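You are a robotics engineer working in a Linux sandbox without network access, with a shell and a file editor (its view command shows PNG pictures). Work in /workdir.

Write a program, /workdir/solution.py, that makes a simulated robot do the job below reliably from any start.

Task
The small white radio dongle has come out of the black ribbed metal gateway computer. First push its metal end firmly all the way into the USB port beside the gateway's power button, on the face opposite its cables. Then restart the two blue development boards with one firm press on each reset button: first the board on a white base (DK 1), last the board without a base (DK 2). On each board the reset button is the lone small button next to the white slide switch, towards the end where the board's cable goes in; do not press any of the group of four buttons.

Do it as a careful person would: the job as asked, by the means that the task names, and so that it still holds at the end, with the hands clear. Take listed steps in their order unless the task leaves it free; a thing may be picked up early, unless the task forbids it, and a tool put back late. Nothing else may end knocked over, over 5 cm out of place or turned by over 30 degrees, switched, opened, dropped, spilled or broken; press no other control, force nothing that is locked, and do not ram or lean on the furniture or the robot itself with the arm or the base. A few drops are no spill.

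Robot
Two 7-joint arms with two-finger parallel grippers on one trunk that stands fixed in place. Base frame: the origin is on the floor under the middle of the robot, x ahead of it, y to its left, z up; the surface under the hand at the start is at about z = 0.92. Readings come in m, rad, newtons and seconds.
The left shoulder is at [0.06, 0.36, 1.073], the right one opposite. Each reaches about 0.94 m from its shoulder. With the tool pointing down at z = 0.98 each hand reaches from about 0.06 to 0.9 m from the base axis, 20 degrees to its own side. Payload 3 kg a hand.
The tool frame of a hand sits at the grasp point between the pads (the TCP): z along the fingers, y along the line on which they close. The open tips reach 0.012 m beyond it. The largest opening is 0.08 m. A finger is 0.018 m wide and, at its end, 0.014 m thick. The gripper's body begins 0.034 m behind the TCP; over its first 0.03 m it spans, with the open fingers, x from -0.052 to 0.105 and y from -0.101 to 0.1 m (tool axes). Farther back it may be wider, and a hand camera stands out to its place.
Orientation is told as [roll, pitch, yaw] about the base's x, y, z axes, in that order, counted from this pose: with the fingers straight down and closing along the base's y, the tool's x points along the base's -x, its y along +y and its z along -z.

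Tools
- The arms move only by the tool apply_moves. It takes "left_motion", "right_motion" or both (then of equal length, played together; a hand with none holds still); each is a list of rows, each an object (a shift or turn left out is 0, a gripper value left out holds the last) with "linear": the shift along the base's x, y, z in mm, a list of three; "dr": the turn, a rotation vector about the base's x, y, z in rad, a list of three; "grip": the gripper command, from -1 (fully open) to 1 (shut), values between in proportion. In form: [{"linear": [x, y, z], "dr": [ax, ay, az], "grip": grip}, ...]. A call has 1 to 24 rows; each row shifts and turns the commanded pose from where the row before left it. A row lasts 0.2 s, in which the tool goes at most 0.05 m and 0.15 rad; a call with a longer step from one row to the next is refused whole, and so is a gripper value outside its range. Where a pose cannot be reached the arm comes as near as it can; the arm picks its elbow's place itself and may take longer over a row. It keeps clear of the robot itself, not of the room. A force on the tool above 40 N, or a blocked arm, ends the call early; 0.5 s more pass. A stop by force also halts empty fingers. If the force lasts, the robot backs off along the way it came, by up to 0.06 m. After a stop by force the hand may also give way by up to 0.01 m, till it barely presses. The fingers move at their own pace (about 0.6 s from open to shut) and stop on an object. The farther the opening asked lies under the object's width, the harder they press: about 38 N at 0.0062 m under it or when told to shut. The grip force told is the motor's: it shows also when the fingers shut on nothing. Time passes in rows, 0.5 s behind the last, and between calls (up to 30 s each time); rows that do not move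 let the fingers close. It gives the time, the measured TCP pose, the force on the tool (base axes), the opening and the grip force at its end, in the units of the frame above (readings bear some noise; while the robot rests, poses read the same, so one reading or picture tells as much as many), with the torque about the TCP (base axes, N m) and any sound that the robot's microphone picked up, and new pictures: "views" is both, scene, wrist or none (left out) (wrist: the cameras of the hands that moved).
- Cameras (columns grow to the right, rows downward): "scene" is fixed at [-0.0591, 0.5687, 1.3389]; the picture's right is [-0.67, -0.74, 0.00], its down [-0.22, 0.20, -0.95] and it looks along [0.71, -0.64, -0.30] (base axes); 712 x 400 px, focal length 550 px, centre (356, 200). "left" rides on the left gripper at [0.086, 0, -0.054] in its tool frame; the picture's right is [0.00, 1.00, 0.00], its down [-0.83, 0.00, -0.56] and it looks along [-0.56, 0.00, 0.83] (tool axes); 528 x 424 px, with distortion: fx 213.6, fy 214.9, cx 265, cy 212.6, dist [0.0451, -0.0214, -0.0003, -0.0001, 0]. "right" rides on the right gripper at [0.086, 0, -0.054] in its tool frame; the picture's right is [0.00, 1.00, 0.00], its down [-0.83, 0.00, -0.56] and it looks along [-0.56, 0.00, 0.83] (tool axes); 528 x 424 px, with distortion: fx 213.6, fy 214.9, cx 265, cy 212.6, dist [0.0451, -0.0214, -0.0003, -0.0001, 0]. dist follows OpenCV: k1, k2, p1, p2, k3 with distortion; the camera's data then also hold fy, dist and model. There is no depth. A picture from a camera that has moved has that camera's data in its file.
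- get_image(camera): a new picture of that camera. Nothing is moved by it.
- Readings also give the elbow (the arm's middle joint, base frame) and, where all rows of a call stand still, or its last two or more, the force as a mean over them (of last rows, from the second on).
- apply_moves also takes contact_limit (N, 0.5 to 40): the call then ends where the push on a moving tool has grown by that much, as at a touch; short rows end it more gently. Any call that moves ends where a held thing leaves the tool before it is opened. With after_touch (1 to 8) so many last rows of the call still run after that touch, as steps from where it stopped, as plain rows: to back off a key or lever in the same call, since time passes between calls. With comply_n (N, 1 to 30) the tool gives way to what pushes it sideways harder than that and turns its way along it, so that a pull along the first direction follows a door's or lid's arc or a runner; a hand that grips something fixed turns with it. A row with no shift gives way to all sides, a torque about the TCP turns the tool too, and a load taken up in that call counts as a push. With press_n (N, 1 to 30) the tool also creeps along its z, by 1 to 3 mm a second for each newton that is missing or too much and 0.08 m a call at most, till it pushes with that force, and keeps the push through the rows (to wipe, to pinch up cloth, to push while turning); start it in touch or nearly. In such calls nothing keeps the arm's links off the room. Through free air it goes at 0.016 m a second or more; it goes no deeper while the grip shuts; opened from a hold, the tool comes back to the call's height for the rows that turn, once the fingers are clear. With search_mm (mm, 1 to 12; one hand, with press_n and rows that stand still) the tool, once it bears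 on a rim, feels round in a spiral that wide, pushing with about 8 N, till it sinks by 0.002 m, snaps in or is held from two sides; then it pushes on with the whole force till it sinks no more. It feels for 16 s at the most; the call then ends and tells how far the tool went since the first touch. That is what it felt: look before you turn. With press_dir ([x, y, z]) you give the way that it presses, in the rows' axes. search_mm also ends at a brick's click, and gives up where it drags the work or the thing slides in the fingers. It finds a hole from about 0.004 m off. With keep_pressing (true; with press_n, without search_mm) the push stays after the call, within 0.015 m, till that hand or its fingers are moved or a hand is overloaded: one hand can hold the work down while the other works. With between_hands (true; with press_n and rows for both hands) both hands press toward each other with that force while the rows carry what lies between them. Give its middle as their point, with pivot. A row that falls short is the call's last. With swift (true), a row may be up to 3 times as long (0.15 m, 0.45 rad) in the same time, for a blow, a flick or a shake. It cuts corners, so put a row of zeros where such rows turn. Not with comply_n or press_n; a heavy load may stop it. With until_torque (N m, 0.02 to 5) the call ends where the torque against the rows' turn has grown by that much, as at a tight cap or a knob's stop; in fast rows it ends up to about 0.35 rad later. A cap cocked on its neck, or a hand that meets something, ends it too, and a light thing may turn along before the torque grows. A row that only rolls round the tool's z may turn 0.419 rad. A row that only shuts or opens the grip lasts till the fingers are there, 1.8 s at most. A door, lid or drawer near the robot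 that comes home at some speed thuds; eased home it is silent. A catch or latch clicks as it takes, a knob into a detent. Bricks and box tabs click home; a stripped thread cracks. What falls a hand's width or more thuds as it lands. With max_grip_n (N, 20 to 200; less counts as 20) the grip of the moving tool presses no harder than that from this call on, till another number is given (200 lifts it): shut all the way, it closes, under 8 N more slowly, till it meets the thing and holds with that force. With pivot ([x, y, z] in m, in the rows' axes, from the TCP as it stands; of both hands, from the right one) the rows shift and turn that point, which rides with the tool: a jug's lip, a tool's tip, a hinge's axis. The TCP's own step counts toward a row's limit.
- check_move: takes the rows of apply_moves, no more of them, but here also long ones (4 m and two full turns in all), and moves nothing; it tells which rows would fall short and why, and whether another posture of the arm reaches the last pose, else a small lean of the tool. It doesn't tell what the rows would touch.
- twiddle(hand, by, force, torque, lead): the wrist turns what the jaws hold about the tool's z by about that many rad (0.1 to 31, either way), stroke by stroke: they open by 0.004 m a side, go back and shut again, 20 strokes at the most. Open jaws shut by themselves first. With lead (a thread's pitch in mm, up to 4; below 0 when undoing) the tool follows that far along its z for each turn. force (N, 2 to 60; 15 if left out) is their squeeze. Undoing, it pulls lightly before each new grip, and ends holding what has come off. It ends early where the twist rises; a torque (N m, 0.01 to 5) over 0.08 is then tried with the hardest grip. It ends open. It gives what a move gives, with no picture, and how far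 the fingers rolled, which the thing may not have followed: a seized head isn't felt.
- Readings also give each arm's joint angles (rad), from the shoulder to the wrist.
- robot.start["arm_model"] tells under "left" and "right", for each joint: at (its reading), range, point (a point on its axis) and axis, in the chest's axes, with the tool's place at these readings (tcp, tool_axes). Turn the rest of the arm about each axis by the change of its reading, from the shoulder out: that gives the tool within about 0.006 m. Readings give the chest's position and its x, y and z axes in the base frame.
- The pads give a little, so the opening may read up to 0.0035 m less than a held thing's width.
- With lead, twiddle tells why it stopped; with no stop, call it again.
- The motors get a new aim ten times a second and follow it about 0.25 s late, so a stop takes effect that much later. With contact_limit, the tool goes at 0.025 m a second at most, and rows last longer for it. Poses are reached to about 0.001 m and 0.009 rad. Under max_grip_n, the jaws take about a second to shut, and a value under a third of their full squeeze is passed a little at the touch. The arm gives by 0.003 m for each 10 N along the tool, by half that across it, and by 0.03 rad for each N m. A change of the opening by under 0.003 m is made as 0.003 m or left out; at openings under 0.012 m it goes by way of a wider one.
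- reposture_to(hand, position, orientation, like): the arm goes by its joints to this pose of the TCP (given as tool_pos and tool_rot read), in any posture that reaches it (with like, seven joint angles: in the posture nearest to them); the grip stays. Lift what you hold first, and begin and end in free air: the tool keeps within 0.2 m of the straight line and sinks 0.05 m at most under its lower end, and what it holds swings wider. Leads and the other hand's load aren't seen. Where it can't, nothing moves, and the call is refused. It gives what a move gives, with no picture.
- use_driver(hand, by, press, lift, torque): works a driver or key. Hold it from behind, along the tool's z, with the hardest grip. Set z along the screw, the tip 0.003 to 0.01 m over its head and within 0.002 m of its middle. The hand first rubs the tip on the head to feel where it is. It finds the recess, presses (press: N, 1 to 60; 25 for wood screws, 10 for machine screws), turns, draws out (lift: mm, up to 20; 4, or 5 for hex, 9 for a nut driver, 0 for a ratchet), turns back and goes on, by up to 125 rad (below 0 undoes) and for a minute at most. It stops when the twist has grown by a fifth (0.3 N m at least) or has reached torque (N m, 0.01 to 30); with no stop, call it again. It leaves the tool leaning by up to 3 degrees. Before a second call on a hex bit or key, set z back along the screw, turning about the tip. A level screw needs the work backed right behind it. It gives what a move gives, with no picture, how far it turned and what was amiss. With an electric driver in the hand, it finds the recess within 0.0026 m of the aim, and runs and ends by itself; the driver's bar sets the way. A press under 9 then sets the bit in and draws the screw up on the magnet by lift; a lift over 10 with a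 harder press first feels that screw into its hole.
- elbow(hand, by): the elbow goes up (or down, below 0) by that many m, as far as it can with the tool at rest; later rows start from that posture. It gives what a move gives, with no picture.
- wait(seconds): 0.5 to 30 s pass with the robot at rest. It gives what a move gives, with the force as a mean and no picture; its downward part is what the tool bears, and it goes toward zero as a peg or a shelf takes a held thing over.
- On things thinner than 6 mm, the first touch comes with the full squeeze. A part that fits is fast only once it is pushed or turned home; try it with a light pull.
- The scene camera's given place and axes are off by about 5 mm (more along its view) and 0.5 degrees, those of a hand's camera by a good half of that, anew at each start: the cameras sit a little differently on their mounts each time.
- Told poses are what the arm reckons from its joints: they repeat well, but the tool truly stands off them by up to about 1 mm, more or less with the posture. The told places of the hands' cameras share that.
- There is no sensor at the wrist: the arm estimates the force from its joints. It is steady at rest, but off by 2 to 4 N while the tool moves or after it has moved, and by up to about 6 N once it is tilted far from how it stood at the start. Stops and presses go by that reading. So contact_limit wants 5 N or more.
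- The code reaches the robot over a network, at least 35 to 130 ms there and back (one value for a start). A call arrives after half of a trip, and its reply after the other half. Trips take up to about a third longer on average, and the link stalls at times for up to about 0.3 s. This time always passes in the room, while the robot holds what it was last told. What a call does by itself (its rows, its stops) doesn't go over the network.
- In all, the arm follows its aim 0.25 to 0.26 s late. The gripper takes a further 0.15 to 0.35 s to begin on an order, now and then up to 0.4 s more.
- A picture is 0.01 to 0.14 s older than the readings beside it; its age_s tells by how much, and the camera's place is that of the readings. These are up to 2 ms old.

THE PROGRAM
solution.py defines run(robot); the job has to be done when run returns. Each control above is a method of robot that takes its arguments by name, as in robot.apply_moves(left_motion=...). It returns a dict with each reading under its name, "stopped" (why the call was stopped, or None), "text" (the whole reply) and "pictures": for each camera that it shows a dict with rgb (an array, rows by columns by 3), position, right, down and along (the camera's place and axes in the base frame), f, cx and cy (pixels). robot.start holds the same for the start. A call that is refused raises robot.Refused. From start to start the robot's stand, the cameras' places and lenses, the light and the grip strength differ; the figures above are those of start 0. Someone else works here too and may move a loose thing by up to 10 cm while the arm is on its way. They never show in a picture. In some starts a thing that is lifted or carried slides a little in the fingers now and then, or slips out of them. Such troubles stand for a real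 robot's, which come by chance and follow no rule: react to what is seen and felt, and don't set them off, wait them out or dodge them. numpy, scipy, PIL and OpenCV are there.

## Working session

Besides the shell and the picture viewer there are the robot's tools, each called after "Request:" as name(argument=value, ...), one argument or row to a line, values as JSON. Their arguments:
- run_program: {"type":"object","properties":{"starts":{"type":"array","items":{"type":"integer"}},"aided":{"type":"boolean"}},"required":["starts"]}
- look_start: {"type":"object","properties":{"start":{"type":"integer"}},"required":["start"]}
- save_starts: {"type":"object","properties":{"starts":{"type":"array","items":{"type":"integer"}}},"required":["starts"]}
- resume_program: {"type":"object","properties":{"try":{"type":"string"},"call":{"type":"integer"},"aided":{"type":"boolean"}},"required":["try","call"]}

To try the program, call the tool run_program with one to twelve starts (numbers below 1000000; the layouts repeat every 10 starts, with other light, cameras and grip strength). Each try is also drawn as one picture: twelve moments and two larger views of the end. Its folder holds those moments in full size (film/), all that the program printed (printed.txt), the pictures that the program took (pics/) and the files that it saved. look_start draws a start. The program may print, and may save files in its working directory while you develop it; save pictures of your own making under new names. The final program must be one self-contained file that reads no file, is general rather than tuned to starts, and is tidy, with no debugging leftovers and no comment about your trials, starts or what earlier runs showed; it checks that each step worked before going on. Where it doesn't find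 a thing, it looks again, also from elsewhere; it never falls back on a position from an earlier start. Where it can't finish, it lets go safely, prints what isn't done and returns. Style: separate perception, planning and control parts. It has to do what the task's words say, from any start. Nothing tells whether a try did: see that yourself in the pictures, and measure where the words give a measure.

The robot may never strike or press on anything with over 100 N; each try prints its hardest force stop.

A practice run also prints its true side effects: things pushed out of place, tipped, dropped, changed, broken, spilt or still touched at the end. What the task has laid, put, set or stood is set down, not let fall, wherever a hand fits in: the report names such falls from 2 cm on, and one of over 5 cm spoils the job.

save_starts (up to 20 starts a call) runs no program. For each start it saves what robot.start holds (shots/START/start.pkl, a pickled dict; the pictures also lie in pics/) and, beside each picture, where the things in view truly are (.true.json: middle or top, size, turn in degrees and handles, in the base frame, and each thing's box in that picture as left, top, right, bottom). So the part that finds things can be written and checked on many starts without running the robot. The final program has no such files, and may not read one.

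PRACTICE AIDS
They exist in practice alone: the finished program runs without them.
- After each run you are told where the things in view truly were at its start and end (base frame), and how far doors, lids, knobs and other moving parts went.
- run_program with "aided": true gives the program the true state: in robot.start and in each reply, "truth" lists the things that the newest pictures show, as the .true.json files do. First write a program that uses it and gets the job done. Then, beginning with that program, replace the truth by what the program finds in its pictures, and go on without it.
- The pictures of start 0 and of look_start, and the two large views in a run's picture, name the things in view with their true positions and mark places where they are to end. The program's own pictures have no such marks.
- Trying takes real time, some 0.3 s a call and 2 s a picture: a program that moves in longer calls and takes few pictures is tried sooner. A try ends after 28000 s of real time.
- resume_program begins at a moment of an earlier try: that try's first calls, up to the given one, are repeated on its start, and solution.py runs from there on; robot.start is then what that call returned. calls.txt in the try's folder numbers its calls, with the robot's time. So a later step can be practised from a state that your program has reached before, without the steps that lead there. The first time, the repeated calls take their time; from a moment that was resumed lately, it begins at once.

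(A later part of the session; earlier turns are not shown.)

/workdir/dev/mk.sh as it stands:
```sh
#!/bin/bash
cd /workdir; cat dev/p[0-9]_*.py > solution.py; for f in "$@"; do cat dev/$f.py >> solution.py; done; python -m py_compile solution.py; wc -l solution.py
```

Request:
run_program(
  starts=[0,1,2,3],
  aided=true,
)

```text
start 0: the program ran to its end; ended at 138 s after 107 calls; force stops 0; side effects: none; picture: runs/033_start0/film.png
truly, at the start (base frame, m): radio dongle middle [0.431, 0.05, 0.924], turned -90.0 degrees; gateway front port middle [0.712, 0.044, 0.944], turned -90.0 degrees; antenna middle [0.593, 0.27, 1.052], turned -90.0 degrees; antenna middle [0.593, 0.321, 1.052], turned -90.0 degrees; antenna middle [0.592, 0.218, 1.053], turned -90.0 degrees; antenna middle [0.643, 0.269, 1.052], turned -90.0 degrees; antenna middle [0.644, 0.321, 1.053], turned -90.0 degrees; pack 02 battery plug middle [0.572, 0.428, 1.032], turned -179.0 degrees; antenna middle [0.592, 0.167, 1.052], turned -90.0 degrees; antenna middle [0.643, 0.218, 1.052], turned -90.0 degrees; battery lead middle [0.564, 0.418, 0.997]; antenna middle [0.642, 0.166, 1.053], turned -90.0 degrees; laptop lid middle [0.736, -0.425, 1.07], turned to 113.5 degrees (shut 0.0, open 135.0); laptop escape key middle [0.636, -0.255, 0.948], slid to -0.0 (shut 0.0, open 0.002); sensor node middle [0.573, 0.27, 0.94], turned -90.0 degrees; sensor node middle [0.574, 0.321, 0.94], turned -90.0 degrees
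truly, at the end (base frame, m): radio dongle middle [0.693, 0.044, 0.944], turned -90.0 degrees; pack 02 battery plug middle [0.572, 0.428, 1.032], turned -179.0 degrees; ribbon cable connector middle [0.518, -0.084, 0.923], turned -35.0 degrees; antenna middle [0.592, 0.167, 1.052], turned -90.0 degrees; development board middle [0.568, -0.029, 0.926], turned -92.0 degrees; ribbon cable middle [0.566, -0.078, 0.922]; battery lead middle [0.564, 0.418, 0.997]; pack 01 battery plug middle [0.554, 0.5, 0.99], turned -174.0 degrees; antenna middle [0.593, 0.321, 1.052], turned -90.0 degrees; development board middle [0.584, 0.056, 0.929], turned -89.0 degrees; ribbon cable connector middle [0.614, -0.082, 0.923], turned -65.0 degrees; antistatic bag middle [0.607, -0.172, 0.929], turned -90.0 degrees; antenna middle [0.642, 0.166, 1.053], turned -90.0 degrees; antenna middle [0.593, 0.27, 1.052], turned -90.0 degrees; antenna middle [0.592, 0.218, 1.053], turned -90.0 degrees; battery lead middle [0.554, 0.472, 0.956]
truly, parts that move: laptop lid turns from 0 (shut) to 135 (open) degrees: 113.5 at the start, 113.5 to 113.5 on the way, 113.5 at the end; laptop escape key slides from 0 (shut) to 2 (open) mm: -0 at the start, -0 to -0 on the way, -0 at the end; laptop refresh key slides from 0 (shut) to 2 (open) mm: -0 at the start, -0 to -0 on the way, -0 at the end; laptop space key slides from 0 (shut) to 2 (open) mm: -0 at the start, -0 to -0 on the way, -0 at the end; laptop enter key slides from 0 (shut) to 2 (open) mm: -0 at the start, -0 to -0 on the way, -0 at the end; left board reset button slides from 0 (shut) to 1 (open) mm: -0 at the start, -0 to 0.8 on the way, -0 at the end; right board reset button slides from 0 (shut) to 1 (open) mm: -0 at the start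, -0 to 0.8 on the way, -0 at the end; right board switch slides from 0 (shut) to 5 (open) mm: 5 at the start, 5 to 5 on the way, 5 at the end
Done: get the hands ready.
Done: plug the dongle into the gateway.
Done: restart DK 1.
Done: restart DK 2.

start 1: the program ran to its end; ended at 299 s after 203 calls; force stops 0; side effects: none; picture: runs/033_start1/film.png
truly, at the start (base frame, m): radio dongle middle [0.331, -0.05, 0.924], turned -90.0 degrees; gateway front port middle [0.612, -0.056, 0.944], turned -90.0 degrees; antenna middle [0.543, 0.169, 1.052], turned -90.0 degrees; antenna middle [0.543, 0.118, 1.052], turned -90.0 degrees; antenna middle [0.544, 0.221, 1.053], turned -90.0 degrees; antenna middle [0.542, 0.066, 1.053], turned -90.0 degrees; antenna middle [0.493, 0.17, 1.052], turned -90.0 degrees; antenna middle [0.492, 0.118, 1.053], turned -90.0 degrees; antenna middle [0.493, 0.221, 1.052], turned -90.0 degrees; antenna middle [0.492, 0.067, 1.052], turned -90.0 degrees; battery lead middle [0.573, 0.113, 0.964]; laptop escape key middle [0.536, -0.355, 0.948], slid to -0.0 (shut 0.0, open 0.002); battery lead middle [0.579, 0.16, 0.958]; laptop lid middle [0.636, -0.525, 1.07], turned to 113.5 degrees (shut 0.0, open 135.0); battery pack middle [0.634, 0.149, 0.949], turned -90.0 degrees; pack 08 battery plug middle [0.569, 0.155, 0.954], turned 172.0 degrees
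truly, at the end (base frame, m): radio dongle middle [0.591, -0.057, 0.944], turned -90.0 degrees; antenna middle [0.492, 0.067, 1.052], turned -90.0 degrees; antenna middle [0.542, 0.066, 1.053], turned -90.0 degrees; antenna middle [0.492, 0.118, 1.053], turned -90.0 degrees; antenna middle [0.543, 0.118, 1.052], turned -90.0 degrees; antenna middle [0.493, 0.17, 1.052], turned -90.0 degrees; development board middle [0.459, -0.046, 0.929], turned -89.0 degrees; pack 02 battery plug middle [0.472, 0.328, 1.032], turned -179.0 degrees; board plug middle [0.542, -0.04, 0.932], turned 91.0 degrees; antenna middle [0.543, 0.169, 1.052], turned -90.0 degrees; development board middle [0.468, -0.129, 0.926], turned -92.0 degrees; sensor node middle [0.472, 0.067, 0.94], turned -90.0 degrees; sensor node middle [0.523, 0.066, 0.94], turned -90.0 degrees; ribbon cable connector middle [0.418, -0.184, 0.923], turned -35.0 degrees; ribbon cable middle [0.466, -0.178, 0.922]; battery lead middle [0.464, 0.318, 0.997]
truly, parts that move: laptop escape key slides from 0 (shut) to 2 (open) mm: -0 at the start, -0 to -0 on the way, -0 at the end; laptop lid turns from 0 (shut) to 135 (open) degrees: 113.5 at the start, 113.5 to 113.5 on the way, 113.5 at the end; laptop refresh key slides from 0 (shut) to 2 (open) mm: -0 at the start, -0 to -0 on the way, -0 at the end; laptop space key slides from 0 (shut) to 2 (open) mm: -0 at the start, -0 to -0 on the way, -0 at the end; left board fourth button slides from 0 (shut) to 1 (open) mm: -0 at the start, -0 to -0 on the way, -0 at the end; left board switch slides from 0 (shut) to 5 (open) mm: 5 at the start, 5 to 5 on the way, 5 at the end; left board third button slides from 0 (shut) to 1 (open) mm: -0 at the start, -0 to -0 on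 the way, -0 at the end; left board reset button slides from 0 (shut) to 1 (open) mm: -0 at the start, -0 to 0.8 on the way, -0 at the end
Done: get the hands ready.
Setback: the right arm was stopped in row 12 (right hand): the held thing left the tool; the commanded pose is now the measured one.
Setback: the dongle has to be laid down and taken anew.
Setback: the dongle has slid too far in the fingers.
Done: plug the dongle into the gateway.
Done: restart DK 1.
Done: restart DK 2.

start 2: the program ran to its end; ended at 190 s after 148 calls; force stops 0; side effects: none; picture: runs/033_start2/film.png
truly, at the start (base frame, m): radio dongle middle [0.381, -0.05, 0.924], turned -90.0 degrees; antenna middle [0.543, 0.17, 1.052], turned -90.0 degrees; antenna middle [0.542, 0.118, 1.053], turned -90.0 degrees; antenna middle [0.593, 0.169, 1.052], turned -90.0 degrees; antenna middle [0.593, 0.118, 1.052], turned -90.0 degrees; antenna middle [0.543, 0.221, 1.052], turned -90.0 degrees; antenna middle [0.594, 0.221, 1.053], turned -90.0 degrees; antenna middle [0.542, 0.067, 1.052], turned -90.0 degrees; antenna middle [0.592, 0.066, 1.053], turned -90.0 degrees; battery lead middle [0.623, 0.113, 0.964]; pack 02 battery plug middle [0.522, 0.328, 1.032], turned -179.0 degrees; battery lead middle [0.629, 0.16, 0.958]; pack 08 battery plug middle [0.619, 0.155, 0.954], turned 172.0 degrees; battery lead middle [0.62, 0.241, 0.96]; battery lead middle [0.514, 0.318, 0.997]; sensor node middle [0.574, 0.169, 0.94], turned -90.0 degrees
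truly, at the end (base frame, m): radio dongle middle [0.642, -0.056, 0.944], turned -90.0 degrees; antenna middle [0.542, 0.067, 1.052], turned -90.0 degrees; antenna middle [0.542, 0.118, 1.053], turned -90.0 degrees; antenna middle [0.592, 0.066, 1.053], turned -90.0 degrees; antenna middle [0.593, 0.118, 1.052], turned -90.0 degrees; development board middle [0.511, -0.046, 0.929], turned -86.0 degrees; antenna middle [0.543, 0.17, 1.052], turned -90.0 degrees; pack 02 battery plug middle [0.522, 0.328, 1.032], turned -179.0 degrees; pack 01 battery plug middle [0.504, 0.4, 0.99], turned -174.0 degrees; development board middle [0.518, -0.129, 0.926], turned -92.0 degrees; sensor node middle [0.522, 0.067, 0.94], turned -90.0 degrees; ribbon cable connector middle [0.468, -0.184, 0.923], turned -35.0 degrees; board plug middle [0.593, -0.036, 0.932], turned 94.0 degrees; antenna middle [0.593, 0.169, 1.052], turned -90.0 degrees; ribbon cable middle [0.516, -0.178, 0.922]; battery lead middle [0.514, 0.318, 0.997]
truly, parts that move: laptop escape key slides from 0 (shut) to 2 (open) mm: -0 at the start, -0 to -0 on the way, -0 at the end; laptop lid turns from 0 (shut) to 135 (open) degrees: 113.5 at the start, 113.5 to 113.5 on the way, 113.5 at the end; laptop refresh key slides from 0 (shut) to 2 (open) mm: -0 at the start, -0 to -0 on the way, -0 at the end; gateway power button slides from 0 (shut) to 2 (open) mm: -0 at the start, -0 to -0 on the way, -0 at the end; left board reset button slides from 0 (shut) to 1 (open) mm: -0 at the start, -0 to 0.8 on the way, -0 at the end; right board reset button slides from 0 (shut) to 1 (open) mm: -0 at the start, -0 to 0.8 on the way, -0 at the end; right board switch slides from 0 (shut) to 5 (open) mm: 5 at the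 start, 5 to 5 on the way, 5 at the end; right board third button slides from 0 (shut) to 1 (open) mm: -0 at the start, -0 to -0 on the way, -0 at the end
Done: get the hands ready.
Done: plug the dongle into the gateway.
Done: restart DK 1.
Done: restart DK 2.

start 3: the program ran to its end; ended at 169 s after 126 calls; force stops 0; side effects: none; picture: runs/033_start3/film.png
truly, at the start (base frame, m): radio dongle middle [0.381, 0.0, 0.924], turned -90.0 degrees; left board reset button middle [0.515, 0.028, 0.934], slid to -0.0 (shut 0.0, open 0.001); antenna middle [0.594, 0.271, 1.053], turned -90.0 degrees; antenna middle [0.593, 0.219, 1.052], turned -90.0 degrees; antenna middle [0.543, 0.271, 1.052], turned -90.0 degrees; antenna middle [0.543, 0.22, 1.052], turned -90.0 degrees; antenna middle [0.593, 0.168, 1.052], turned -90.0 degrees; antenna middle [0.542, 0.168, 1.053], turned -90.0 degrees; antenna middle [0.592, 0.116, 1.053], turned -90.0 degrees; pack 02 battery plug middle [0.522, 0.378, 1.032], turned -179.0 degrees; antenna middle [0.542, 0.117, 1.052], turned -90.0 degrees; battery lead middle [0.621, 0.291, 0.96]; battery lead middle [0.629, 0.21, 0.958]; battery lead middle [0.623, 0.163, 0.964]; battery lead middle [0.514, 0.368, 0.997]; battery pack middle [0.68, 0.262, 0.949], turned -90.0 degrees
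truly, at the end (base frame, m): radio dongle middle [0.642, -0.006, 0.944], turned -90.0 degrees; left board reset button middle [0.514, 0.033, 0.934], slid to -0.0 (shut 0.0, open 0.001); antenna middle [0.542, 0.117, 1.052], turned -90.0 degrees; left board second button middle [0.471, 0.02, 0.934], slid to -0.0 (shut 0.0, open 0.001); pack 02 battery plug middle [0.522, 0.378, 1.032], turned -179.0 degrees; left board send button middle [0.47, 0.03, 0.934], slid to -0.0 (shut 0.0, open 0.001); left board fourth button middle [0.483, 0.021, 0.934], slid to -0.0 (shut 0.0, open 0.001); left board third button middle [0.482, 0.031, 0.934], slid to -0.0 (shut 0.0, open 0.001); antenna middle [0.592, 0.116, 1.053], turned -90.0 degrees; left board switch middle [0.501, 0.033, 0.936], slid to 0.005 (shut 0.0, open 0.005); antenna middle [0.542, 0.168, 1.053], turned -90.0 degrees; ribbon cable connector middle [0.468, -0.134, 0.923], turned -35.0 degrees; development board middle [0.518, -0.079, 0.926], turned -92.0 degrees; development board middle [0.524, 0.009, 0.929], turned -85.0 degrees; pack 01 battery plug middle [0.504, 0.45, 0.99], turned -174.0 degrees; ribbon cable middle [0.516, -0.128, 0.922]
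truly, parts that move: left board reset button slides from 0 (shut) to 1 (open) mm: -0 at the start, -0 to 0.8 on the way, -0 at the end; laptop escape key slides from 0 (shut) to 2 (open) mm: -0 at the start, -0 to -0 on the way, -0 at the end; laptop refresh key slides from 0 (shut) to 2 (open) mm: -0 at the start, -0 to -0 on the way, -0 at the end; left board second button slides from 0 (shut) to 1 (open) mm: -0 at the start, -0 to -0 on the way, -0 at the end; left board send button slides from 0 (shut) to 1 (open) mm: -0 at the start, -0 to -0 on the way, -0 at the end; left board fourth button slides from 0 (shut) to 1 (open) mm: -0 at the start, -0 to -0 on the way, -0 at the end; left board third button slides from 0 (shut) to 1 (open) mm: -0 at the start, -0 to -0 on the way, -0 at the end; left board switch slides from 0 (shut) to 5 (open) mm: 5 at the start, 5 to 5 on the way, 5 at the end
Done: get the hands ready.
Setback: INJECT let go in the mouth.
Done: plug the dongle into the gateway.
Done: restart DK 1.
Done: restart DK 2.
```

```bash
cd /workdir; dev/mk.sh; for r in $(ls runs | tail -4); do echo $r; grep -h "Setback\|INJ\|heard\|<< enter\|<< dongle" runs/$r/log.txt | cut -c1-100; done
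```

```text
1419 solution.py
033_start0
## INJECT (0, 0, 4.0)
<< enter_port False
<< enter_port False
<< enter_port True
 97.8 [695.1  44.2 951.7] [ 0. -1.  0.] F[-24.1 -10.4  20.7] w18.1 g38  heard: snap
<< dongle_is_seated True
117.8 [530.8  80.6 946.1] [-1.  0. 92.] F[ 0.3 -1.1  6.5] w79.9 g0  heard: click
128.6 [515.   -1.8 939.2] [-0.  0. 88.] F[-2.  -3.1  6.5] w79.9 g0  heard: click
033_start1
## Setback: the right arm was stopped in row 12 (right hand): the held thing left the tool; the comm
## Setback: the dongle has to be laid down and taken anew.
## INJECT (0, -4.0, 0)
<< enter_port False
<< enter_port False
<< enter_port False
## Setback: the dongle has slid too far in the fingers.
<< enter_port False
<< enter_port False
<< enter_port False
<< enter_port True
256.9 [593.3 -56.7 951.3] [ 0. -1.  0.] F[-17.5  -6.3  17.7] w18.0 g40  heard: snap
<< dongle_is_seated True
278.9 [406.  -19.9 946.2] [-0.  0. 91.] F[-0.9 -1.   6.4] w79.3 g0  heard: click
291.4 [ 415.4 -101.8  939.1] [-0. -0. 89.] F[-0.8 -2.5  8.5] w79.3 g0  heard: click
033_start2
## INJECT (0, 3.5, -3.5)
<< enter_port False
<< enter_port False
<< enter_port False
<< enter_port False
<< enter_port False
<< enter_port False
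<< enter_port False
<< enter_port False
<< enter_port True
150.0 [644.7 -55.7 951.3] [ 0. -1. -0.] F[-19.1  -8.2  18.6] w18.0 g39  heard: snap
<< dongle_is_seated True
172.5 [456.7 -24.5 946.3] [-1.  0. 94.] F[-2.5 -1.9  9.6] w79.7 g0  heard: click
182.2 [ 466.5 -101.8  939.2] [-1.  0. 88.] F[-3.3 -2.3  7.2] w79.6 g0  heard: click
033_start3
## INJECT (0, 0, 0)
<< enter_port True
## Setback: INJECT let go in the mouth.
<< enter_port True
125.4 [644.6  -5.4 953. ] [-0. -1. -0.] F[-16.   -4.9  17.1] w18.0 g29  heard: snap
<< dongle_is_seated True
148.6 [470.   29.9 946.1] [-1. -0. 95.] F[-0.3 -1.7  5.9] w80.0 g0  heard: click
160.8 [466.3 -53.1 939.1] [-1.  0. 88.] F[-4.2 -1.8  7.5] w79.5 g0  heard: click
```

```bash
cd /workdir; cat dev/mk.sh; wc -l dev/p*.py solution.py; awk 'length>120{print FILENAME": "FNR": "length}' solution.py; python -m pyflakes solution.py 2>&1 | head
```

```text
#!/bin/bash
cd /workdir; cat dev/p[0-9]_*.py > solution.py; for f in "$@"; do cat dev/$f.py >> solution.py; done; python -m py_compile solution.py; wc -l solution.py
   143 dev/p1_base.py
   291 dev/p2_cam.py
    95 dev/p3_port.py
   191 dev/p4_dongle.py
   255 dev/p5_plan.py
   444 dev/p6_ctrl.py
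     7 dev/pk.py
  1419 solution.py
  2845 total
solution.py: 968: 121
solution.py: 975: 122
python3.13: No module named pyflakes
```

```bash
cd /workdir; sed -n 1,480p solution.py
```

```text
"""Plug the radio dongle into the gateway, then restart DK 1 and DK 2.

The right hand does the job and its wrist camera does the looking; the left
hand is parked.  The file has four parts: the shapes of the things, perception
(pictures to poses), planning (poses to hand poses) and control (the motions and
the checks after each of them).  Lengths are in metres, angles in radians.
"""

import itertools
from dataclasses import dataclass, field
from functools import cached_property

import cv2
import numpy as np
from scipy.optimize import least_squares, minimize
from scipy.spatial import cKDTree
from scipy.spatial.transform import Rotation

MM = 0.001
UP = np.array([0.0, 0.0, 1.0])


# =============================================================================
# Geometry and the shapes of the things
# =============================================================================

@dataclass(frozen=True)
class Pose:
    """A frame: its origin, and its axes as the columns of a matrix."""

    pos: np.ndarray
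    rot: np.ndarray = field(default_factory=lambda: np.eye(3))

    @staticmethod
    def of(pos, roll=0.0, pitch=0.0, yaw=0.0):
        return Pose(np.array(pos, float), Rotation.from_euler("xyz", [roll, pitch, yaw]).as_matrix())

    def __matmul__(self, other):
        return Pose(self.points(other.pos), self.rot @ other.rot)

    def inverse(self):
        return Pose(-self.rot.T @ self.pos, self.rot.T)

    def points(self, local):
        """Points given in this frame, told in its parent's."""
        return self.pos + np.asarray(local, float) @ self.rot.T

    def local(self, points):
        """Points given in the parent's frame, told in this one."""
        return (np.asarray(points, float) - self.pos) @ self.rot

    def nudged(self, step):
        """Shifted by step[:3] and turned by step[3:], both in its own axes."""
        return self @ Pose(np.asarray(step[:3]), Rotation.from_rotvec(step[3:]).as_matrix())

    def shifted(self, shift):
        return Pose(self.pos + shift, self.rot)

    def at_height(self, z):
        return Pose(np.array([self.pos[0], self.pos[1], z]), self.rot)

    @property
    def yaw(self):
        return float(np.arctan2(self.rot[1, 0], self.rot[0, 0]))

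    @property
    def angles(self):
        """Roll, pitch and yaw, the yaw counted the way round that the right wrist can turn."""
        roll, pitch, yaw = Rotation.from_matrix(self.rot).as_euler("xyz")
        return np.array([roll, pitch, wrapped(yaw, np.mean(YAW_RANGE) - np.pi, 2 * np.pi)])


def grid(xs, ys, z=0.0):
    """Points of a level plane; x grows along the columns and y along the rows."""
    x, y = np.meshgrid(xs, ys)
    return np.stack([x, y, np.full_like(x, z)], axis=-1)


def wrapped(angle, lowest, period):
    return (angle - lowest) % period + lowest


def unit(vectors):
    return vectors / np.maximum(np.linalg.norm(vectors, axis=-1, keepdims=True), 1e-12)


def rounded_box(size, corner, edge):
    """Surface points that span a box with rounded corners and rounded upper and lower edges."""
    half = np.array(size) / 2
    points = []
    for signs in itertools.product((-1, 1), repeat=3):
        for around, rise in itertools.product(np.linspace(0, np.pi / 2, 5), np.linspace(0, np.pi / 2, 4)):
            reach = corner - edge + edge * np.cos(rise)
            offset = [reach * np.cos(around), reach * np.sin(around), edge * np.sin(rise)]
            points.append(signs * (half - [corner, corner, edge] + offset))
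    return np.array(points)


TABLE_Z = 0.92  # roughly, as the robot's description gives it; working heights are measured

# Dongle frame: middle of the white body, x toward the metal end, z across the thickness.
DONGLE_SIZE = np.array([37.3, 18.7, 8.5]) * MM
DONGLE_HULL = rounded_box(DONGLE_SIZE, corner=2.7 * MM, edge=2.1 * MM)
DONGLE_BULK = np.array(list(itertools.product(*(np.linspace(-0.5, 0.5, n) for n in (19, 7, 3))))) * DONGLE_SIZE
METAL_END_SIZE = np.array([6.5, 12, 5]) * MM
METAL_END_HULL = np.array(list(itertools.product((0, 1), (-0.5, 0.5), (-0.5, 0.5)))) * METAL_END_SIZE
METAL_END_HULL[:, 0] += DONGLE_SIZE[0] / 2

# Board frame: middle of the circuit board's upper face, x toward the cable.
BOARD_SIZE = np.array([136, 64]) * MM
BUTTONS = np.array([[-8, 26, 2], [-52.5, 26, 2], [-40.3, 26, 2], [-52.5, 15.8, 2], [-40.3, 15.8, 2]]) * MM
RESET_BUTTON = BUTTONS[0] + [0, 0, 1.5 * MM]  # the top of its cap

BOARD_LIFT = 4.3 * MM  # of the upper face over the mat, for the board without a base
BOARD_RELIEF = np.array([  # boxes as x from, x to, y from, y to, top; the controls get extra room
    [-71, 71, -34, 34, 0],         # the board and its base
    [-57, -36, 12, 30, 4.5],       # the group of four buttons
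    [-12, -4, 22, 30, 4.5],        # the reset button
    [-31, -17, 23, 30, 6],         # the slide switch
    [8, 49, 24, 28.5, 7.3],        # headers
    [-22.5, -17.5, -26.5, 0, 7.3],
    [-17, 54, -30.5, -21.5, 7.3],
    [11, 38, -11.5, -8.5, 7.3],
    [60, 71, -32, 32, 3.5],        # sockets
    [70, 92, -1, 9, 4],            # the cable's plug
]) * MM
CABLE_COURSE = np.array([(88 + run, 4 + bend * run, 0) for run in range(0, 60, 3) for bend in (0, 0.15, 0.3)]) * MM

# Port frame: middle of the port's mouth, x into the gateway, z up.
GATEWAY_LEDS = np.array([[0, 14.3, 3.0], [0, 14.3, -2.0]]) * MM
GATEWAY_BOX = np.array([0, 122, -110, 53, 23]) * MM  # x from, x to, y from, y to, top
SEATED = Pose(np.array([-19.5, 0, 0]) * MM)  # the dongle when it is all the way in

# Hand frame: at the TCP, x ahead, y along the closing line, z up along the fingers.
FULL_OPENING = 0.08
FINGERTIP_DEPTH, FINGER_WIDTH, FINGER_THICKNESS = 12 * MM, 18 * MM, 14 * MM
HAND_UNDERSIDE = np.vstack([
    grid(np.linspace(-35, 35, 8), np.linspace(-101, 101, 21), 36).reshape(-1, 3),  # the body
    grid(np.linspace(-105, -45, 7), np.linspace(-30, 30, 7), 38).reshape(-1, 3),   # the camera
]) * MM
CAMERA_PLACE = np.array([-86, 0, 54]) * MM
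YAW_RANGE = (-1.3, 4.1)  # of the right wrist with the fingers down
MAST_HEIGHT = 0.24


# =============================================================================
# Perception
# =============================================================================

class View:
    """One picture of the wrist camera, with the camera's geometry."""

    PAD_ROW, SHANK_ROW, BODY_ROW = 0.645, 0.78, 0.92  # where these parts of the hand begin, in picture heights
    FINGER_RANGE = 0.105                              # from the camera to the fingers
    SHANK_SETBACK = 9 * MM                            # the shanks stand so much farther out than the pads

    def __init__(self, picture, opening, mount):
        self.rgb = white_balanced(np.asarray(picture["rgb"], np.float32)[..., :3])
        self.focal = np.array([picture["f"], picture.get("fy", picture["f"])], float)
        self.centre = np.array([picture["cx"], picture["cy"]], float)
        self.dist = np.array(picture.get("dist", np.zeros(5)), float)
        self.opening = opening
        axes = np.array([picture["right"], picture["down"], picture["along"]], float).T
        self.told = Pose(np.array(picture["position"], float), Rotation.from_matrix(axes).as_matrix())
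        self.remount(mount)

    def remount(self, mount):
        """Correct the told camera pose by the error of the camera's mount."""
        self.pose = self.told.nudged(mount)

    def project(self, points):
        seen = self.pose.local(points)
        depth = np.maximum(seen[..., 2], 1e-3)
        x, y = seen[..., 0] / depth, seen[..., 1] / depth
        k1, k2, p1, p2, k3 = self.dist
        r2 = np.minimum(x * x + y * y, 3.0)
        gain = 1 + r2 * (k1 + r2 * (k2 + r2 * k3))
        bent = np.stack([x * gain + 2 * p1 * x * y + p2 * (r2 + 2 * x * x),
                         y * gain + 2 * p2 * x * y + p1 * (r2 + 2 * y * y)], axis=-1)
        return bent * self.focal + self.centre

    def bearings(self, pixels):
        """Unit rays through the pixels, in the camera's axes."""
        pixels = np.asarray(pixels, float)
        flat = ((pixels - self.centre) / self.focal).reshape(-1, 1, 2)
        flat = cv2.undistortPointsIter(flat, np.eye(3), self.dist, None, None, (3, 30, 1e-9))
        return unit(np.insert(flat.reshape(pixels.shape), 2, 1.0, axis=-1))

    def on_level(self, pixels, z):
        """Where the rays through the pixels come down to the height z."""
        rays = self.bearings(pixels) @ self.pose.rot.T
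        return self.pose.pos + rays * (z - self.pose.pos[2]) / np.minimum(rays[..., 2:], -0.05)

    def shows(self, pixels):
        """Which pixels lie in the picture and are not covered by the hand itself."""
        rows, columns = self.rgb.shape[:2]
        u, v = pixels[..., 0], pixels[..., 1]
        half_gap = self.opening / 2 + self.SHANK_SETBACK * (v > self.SHANK_ROW * rows)
        in_gap = np.abs(u - self.centre[0]) < self.focal[0] * half_gap / self.FINGER_RANGE
        last_row = np.where(in_gap, self.BODY_ROW, self.PAD_ROW) * rows
        return (u > 2) & (u < columns - 3) & (v > 2) & (v < last_row)

    def look_up(self, image, points):
        """The image's values at the places of the points, and which of these it shows."""
        pixels = self.project(points)
        return sample(image, pixels), self.shows(pixels)

    @cached_property
    def pale(self):
        """Log of the weakest colour: high on white things, low on dark or coloured ones."""
        return np.log(blur(self.rgb, 0.6).min(axis=2) + 20)

    @cached_property
    def usual_paleness(self):
        return float(np.median(self.pale))

    @cached_property
    def roughness(self):
        """Fine detail, which a plain surface lacks."""
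        return np.abs(self.pale - blur(self.pale, 1.5))

    @cached_property
    def glow(self):
        """How far each pixel outshines a black surround."""
        green = self.rgb[..., 1]
        return np.maximum(blur(green, 1.0) - 2.0 * cv2.medianBlur(green.astype(np.uint8), 13), 0)


def white_balanced(rgb):
    """The picture without its colour cast, judged by the nearly grey pixels."""
    pixels = rgb[::3, ::3].reshape(-1, 3) + 1
    level = pixels.mean(axis=1)
    grey = (level > np.median(level) / 2) & (np.ptp(pixels, axis=1) <= 0.45 * level)
    cast = np.median(pixels[grey] / level[grey, None], axis=0) if grey.any() else 1.0
    return np.minimum(rgb / cast, 255).astype(np.float32)


def blur(image, sigma):
    return cv2.GaussianBlur(image, (0, 0), sigma)


def sample(image, pixels):
    """The image's values between its pixels."""
    where = np.clip(pixels, -10, 1e4).astype(np.float32)
    where = where.reshape(-1, where.shape[-2] if where.ndim > 1 else 1, 2)
    values = cv2.remap(image, where, None, cv2.INTER_LINEAR, borderMode=cv2.BORDER_REPLICATE)
    return values.reshape(pixels.shape[:-1] + image.shape[2:])


def disc(radius):
    return cv2.getStructuringElement(cv2.MORPH_ELLIPSE, (2 * radius + 1, 2 * radius + 1))


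def summit(before, at, after):
    """Offset of a parabola's top from the middle one of three samples."""
    return np.clip((before - after) / (2 * np.minimum(before - 2 * at + after, -1e-9)), -1, 1)


def peaks(image, radius, floor):
    """The image's local maxima over the floor as (column, row), the highest first."""
    rows, columns = np.nonzero((image >= cv2.dilate(image, disc(radius))) & (image > floor))
    order = np.argsort(-image[rows, columns])
    return np.stack([columns, rows], axis=1)[order]


def blueness(rgb):
    return (rgb[..., 2] - rgb[..., 0]) / (rgb[..., 2] + rgb[..., 0] + 30)


def table_map(view, z, cell):
    """The points of the level z around the camera's foot, for a top-down picture."""
    return grid(np.arange(-0.15, 0.45, cell), np.arange(-0.4, 0.4, cell), z) + [*view.pose.pos[:2], 0]


# ---- the camera's mount -----------------------------------------------------

def track_board_texture(views, middle):
    """Follow corners on the blue boards through the views: rows of (corner, view, column, row)."""
    cell, patch, reach = 0.5 * MM, 8, 24
    span = np.arange(-0.11, 0.11, cell)
    plane = middle.points(grid(span, span))
    tops = [view.look_up(view.rgb, plane) for view in views]
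    details = [blur(rgb[..., 0], 0.8) - blur(rgb[..., 0], 5) for rgb, _ in tops]
    mask = (blur(blueness(tops[0][0]), 5) > 0.15) & tops[0][1]
    mask &= np.pad(np.ones(np.subtract(mask.shape, 2 * (patch + reach)), bool), patch + reach)
    corners = cv2.goodFeaturesToTrack(details[0], 300, 0.03, 8, mask=mask.astype(np.uint8))

    def around(image, x, y, radius):
        return image[y - radius:y + radius + 1, x - radius:x + radius + 1]

    sightings = []
    for corner, (x, y) in enumerate([] if corners is None else corners.reshape(-1, 2).astype(int)):
        for index, (view, detail, (_, shown)) in enumerate(zip(views, details, tops)):
            match = cv2.matchTemplate(around(detail, x, y, patch + reach), around(details[0], x, y, patch),
                                      cv2.TM_CCOEFF_NORMED)
            _, best, _, (a, b) = cv2.minMaxLoc(match)
            if best < 0.8 or not (0 < a < 2 * reach and 0 < b < 2 * reach):
                continue
            if around(shown, x + a - reach, y + b - reach, patch).all():
                shift = [a - reach + summit(*match[b, a - 1:a + 2]), b - reach + summit(*match[b - 1:b + 2, a]), 0]
                sightings.append([corner, index, *view.project(plane[y, x] + middle.rot @ shift * cell)])
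    return np.array(sightings).reshape(-1, 4)


def calibrate_mount(views, middle):
    """The error of the camera's mount that makes the views agree best, or None."""
    sightings = track_board_texture(views, middle)
    corner = sightings[:, 0].astype(int)
    sightings = sightings[np.bincount(corner)[corner] >= 3]
    if len(sightings) < 100:
        return None
    corner = np.unique(sightings[:, 0], return_inverse=True)[1]
    index = sightings[:, 1].astype(int)
    bearings = views[0].bearings(sightings[:, 2:])
    weight = np.ones(len(sightings))

    def misses(mount):
        """By how many pixels each sighting misses its triangulated corner."""
        cameras = [view.told.nudged(mount) for view in views]
        origins = np.array([camera.pos for camera in cameras])[index]
        rays = np.einsum("nij,nj->ni", np.array([camera.rot for camera in cameras])[index], bearings)
        across = (np.eye(3) - rays[:, :, None] * rays[:, None, :]) * weight[:, None, None]
        matrix, vector = np.zeros((corner.max() + 1, 3, 3)), np.zeros((corner.max() + 1, 3, 1))
        np.add.at(matrix, corner, across)
        np.add.at(vector, corner, across @ origins[..., None])
        points = np.linalg.solve(matrix + 1e-12 * np.eye(3), vector)[corner, :, 0]
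        return (unit(points - origins) - rays) * views[0].focal[0]

    def residuals(mount):
        return np.r_[(misses(mount) * np.sqrt(weight)[:, None]).ravel() / 0.3, mount[:3] / (3 * MM), mount[3:] / 0.005]

    mount = np.zeros(6)
    for _ in range(6):
        mount = least_squares(residuals, mount, x_scale=1e-3, max_nfev=4).x
        miss = np.linalg.norm(misses(mount), axis=1)
        weight = 1 / (1 + (miss / (2 * max(np.median(miss), 0.1))) ** 2) ** 2
    return mount if np.median(miss) < 0.6 else None


# ---- the boards -------------------------------------------------------------

def spot_boards(view):
    """Rough poses of the blue, board-sized patches; either end may be the cable's."""
    cell = 1.5 * MM
    plane = table_map(view, TABLE_Z + 8 * MM, cell)
    rgb, shown = view.look_up(view.rgb, plane)
    blue = ((blur(blueness(rgb), 1.0) > 0.11) & shown).astype(np.uint8)
    blue = cv2.morphologyEx(cv2.morphologyEx(blue, cv2.MORPH_CLOSE, disc(1)), cv2.MORPH_OPEN, disc(2))
    found = []
    for contour in cv2.findContours(blue, cv2.RETR_EXTERNAL, cv2.CHAIN_APPROX_SIMPLE)[0]:
        (x, y), size, angle = cv2.minAreaRect(contour)
        length, width = np.array(sorted(size, reverse=True)) * cell / BOARD_SIZE
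        if 0.8 < length < 1.2 and 0.7 < width < 1.3 and cv2.contourArea(contour) > 0.55 * np.prod(size):
            yaw = np.radians(angle + 90 * (size[0] < size[1]))
            found.append(Pose.of(plane[0, 0] + [x * cell, y * cell, 0], yaw=wrapped(yaw, -np.pi / 2, np.pi)))
    return found


def spot_masts(view):
    """Floor points under the antennas, which stand inside the group of green sensor boards."""
    cell = 3 * MM
    plane = table_map(view, TABLE_Z + 8 * MM, cell)
    rgb, shown = view.look_up(view.rgb, plane)
    green = (rgb[..., 1] - rgb[..., 0] > 0.2 * rgb[..., 1] + 8) & (rgb[..., 1] > 1.08 * rgb[..., 2]) & shown
    green = cv2.morphologyEx(green.astype(np.uint8), cv2.MORPH_CLOSE, disc(6))
    group = np.zeros_like(green)
    for contour in cv2.findContours(green, cv2.RETR_EXTERNAL, cv2.CHAIN_APPROX_SIMPLE)[0]:
        if cv2.contourArea(contour) * cell ** 2 > 0.035 ** 2:
            cv2.fillConvexPoly(group, cv2.boxPoints(cv2.minAreaRect(contour)).round().astype(np.int32), 1)
    inside = plane[cv2.erode(group, disc(5)) > 0][:, :2]
    return np.vstack([inside, inside + [0.03, 0]])  # the far row is partly hidden by the near one


def button_template(cell):
    """A push button from above: a dark round cap on a light square."""
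    x, y = np.meshgrid(*[np.arange(-4 * MM, 4.01 * MM, cell)] * 2)
    look = np.where(np.maximum(abs(x), abs(y)) < 3.2 * MM, 1.0, 0.3)
    look[np.hypot(x, y) < 2.1 * MM] = 0.0
    return blur(look.astype(np.float32), 0.5 * MM / cell)


def match_buttons(views, guess, reach, heights):
    """The board pose near the guess at which the views show its five buttons best, with their match."""
    cell = 0.5 * MM
    template = button_template(cell)
    pivot = BUTTONS.mean(axis=0)
    half = np.ceil((np.abs(BUTTONS - pivot).max(axis=0)[:2] + reach + 12 * MM) / cell).astype(int)
    patch = grid(np.arange(-half[0], half[0] + 1) * cell, np.arange(-half[1], half[1] + 1) * cell) + pivot
    steps, border = int(reach / cell), len(template) // 2
    best_pose, best_match = guess, np.full(len(BUTTONS), -1.0)
    for z in heights:
        level = guess.at_height(z)
        total, count = 0, 0
        for view in views:
            rgb, shown = view.look_up(view.rgb, level.points(patch))
            shown = shown[border:-border, border:-border]
            total = total + cv2.matchTemplate(rgb[..., 0], template, cv2.TM_CCOEFF_NORMED) * shown
            count = count + shown
        response = (total / np.maximum(count, len(views) / 2)).astype(np.float32)
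        for turn in np.radians(np.arange(-8, 8.1, 1)):
            spots = Pose.of((0, 0, 0), yaw=turn).points(BUTTONS - pivot)[:, :2] / cell + half - border
            windows = np.array([cv2.getRectSubPix(response, (2 * steps + 1,) * 2, tuple(spot)) for spot in spots])
            row, column = np.unravel_index(windows.sum(axis=0).argmax(), windows.shape[1:])
            if windows[:, row, column].sum() > best_match.sum():
                shift = np.array([column - steps, row - steps, 0]) * cell
                best_pose = level @ Pose.of(pivot + shift, yaw=turn) @ Pose(-pivot)
                best_match = windows[:, row, column]
    return best_pose, best_match


def locate_board(views, guess):
    """The exact pose of the board near a rough one, or None if its buttons aren't seen."""
    heights = TABLE_Z + np.arange(-4, 22, 2) * MM
    ends = [match_buttons(views, guess @ Pose.of((0, 0, 0), yaw=yaw), 14 * MM, heights) for yaw in (0, np.pi)]
    pose, _ = max(ends, key=lambda end: end[1].sum())
    pose, match = match_buttons(views, pose, 3 * MM, pose.pos[2] + np.arange(-2, 2.1, 0.5) * MM)
    return pose if np.median(match) > 0.45 else None


def follow_board(view, board):
    """The board's pose after a small shift on the table, or None if it isn't there."""
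    pose, match = match_buttons([view], board, 14 * MM, [board.pos[2]])
    return pose if np.median(match) > 0.4 else None


def rim_paleness(views, board):
    """How much paler the band around the circuit board is than the mat beyond it."""
    along = np.linspace(-0.45, 0.45, 30) * BOARD_SIZE[0]
    across = BOARD_SIZE[1] / 2 + np.array([0.5, 1.25, 2, 8]) * MM
    steps = []
    for view, side in itertools.product(views, (-1, 1)):
        pale, shown = view.look_up(view.pale, board.points(grid(along, side * across, -2 * MM)))
        steps.extend((pale[:3].max(axis=0) - pale[3])[shown.all(axis=0)])
    return float(np.median(steps)) if steps else 0.0


# ---- the gateway's port -----------------------------------------------------

def led_glow(views, port_points, rot):
    """For each supposed port position, the glow of its two LEDs in each view (NaN if hidden)."""
    leds = np.asarray(port_points)[..., None, :] + GATEWAY_LEDS @ rot.T
    glows = [view.look_up(view.glow, leds) for view in views]
    return np.array([np.where(shown, glow, np.nan) for glow, shown in glows])


def spot_ports(views):
    """Rough port poses beside pairs of greenish lights on black that the views agree on, the likeliest first."""
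    heights = TABLE_Z + np.arange(10, 45, 0.5)[:, None] * MM
    found = []
    for view in views:
        spots = peaks(view.glow, 3, 25)
        red, green, blue = sample(blur(view.rgb, 2.0), spots).T if len(spots) else np.zeros((3, 0))
        for spot in spots[view.shows(spots) & (green > blue + 3) & (green > red - 2)][:12]:
            places = view.on_level(spot, heights) - GATEWAY_LEDS[0]
            places = np.vstack([places, places + GATEWAY_LEDS[0] - GATEWAY_LEDS[1]])
            support = np.sqrt(np.nan_to_num(led_glow(views, places, np.eye(3))).min(axis=-1)).sum(axis=0)
            found.append((support.max(), places[support.argmax()]))
    ports = []
    for support, place in sorted(found, key=lambda item: -item[0]):
        if support > 0 and all(np.linalg.norm(place - port.pos) > 0.02 for port in ports):
            ports.append(Pose(place))
    return ports


def rib_yaw(views, port):
    """The direction of the ribs on the gateway's top, which is the port's, or None without ribs."""
    cell = 0.5 * MM
    top = port.points(grid(np.arange(0.012, 0.07, cell), np.arange(-0.08, 0.01, cell), GATEWAY_BOX[4] - 2 * MM))
    slopes = []
    for view in views:
        pale, shown = view.look_up(view.pale, top)
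        by_y, by_x = np.gradient(blur(pale, 1.5))
        slopes.append((by_y - 1j * by_x)[cv2.erode(shown.astype(np.uint8), disc(5)) > 0])
    slopes = np.concatenate(slopes)
    angles, weights = np.angle(slopes ** 2) / 2, np.abs(slopes) ** 2
    turn = np.angle(np.sum(slopes ** 2)) / 2
    for width in (0.4, 0.2, 0.1, 0.1):
        near = np.abs(angles - turn) < width
        if weights[near].sum() <= 0.25 * weights.sum():
            return None
```

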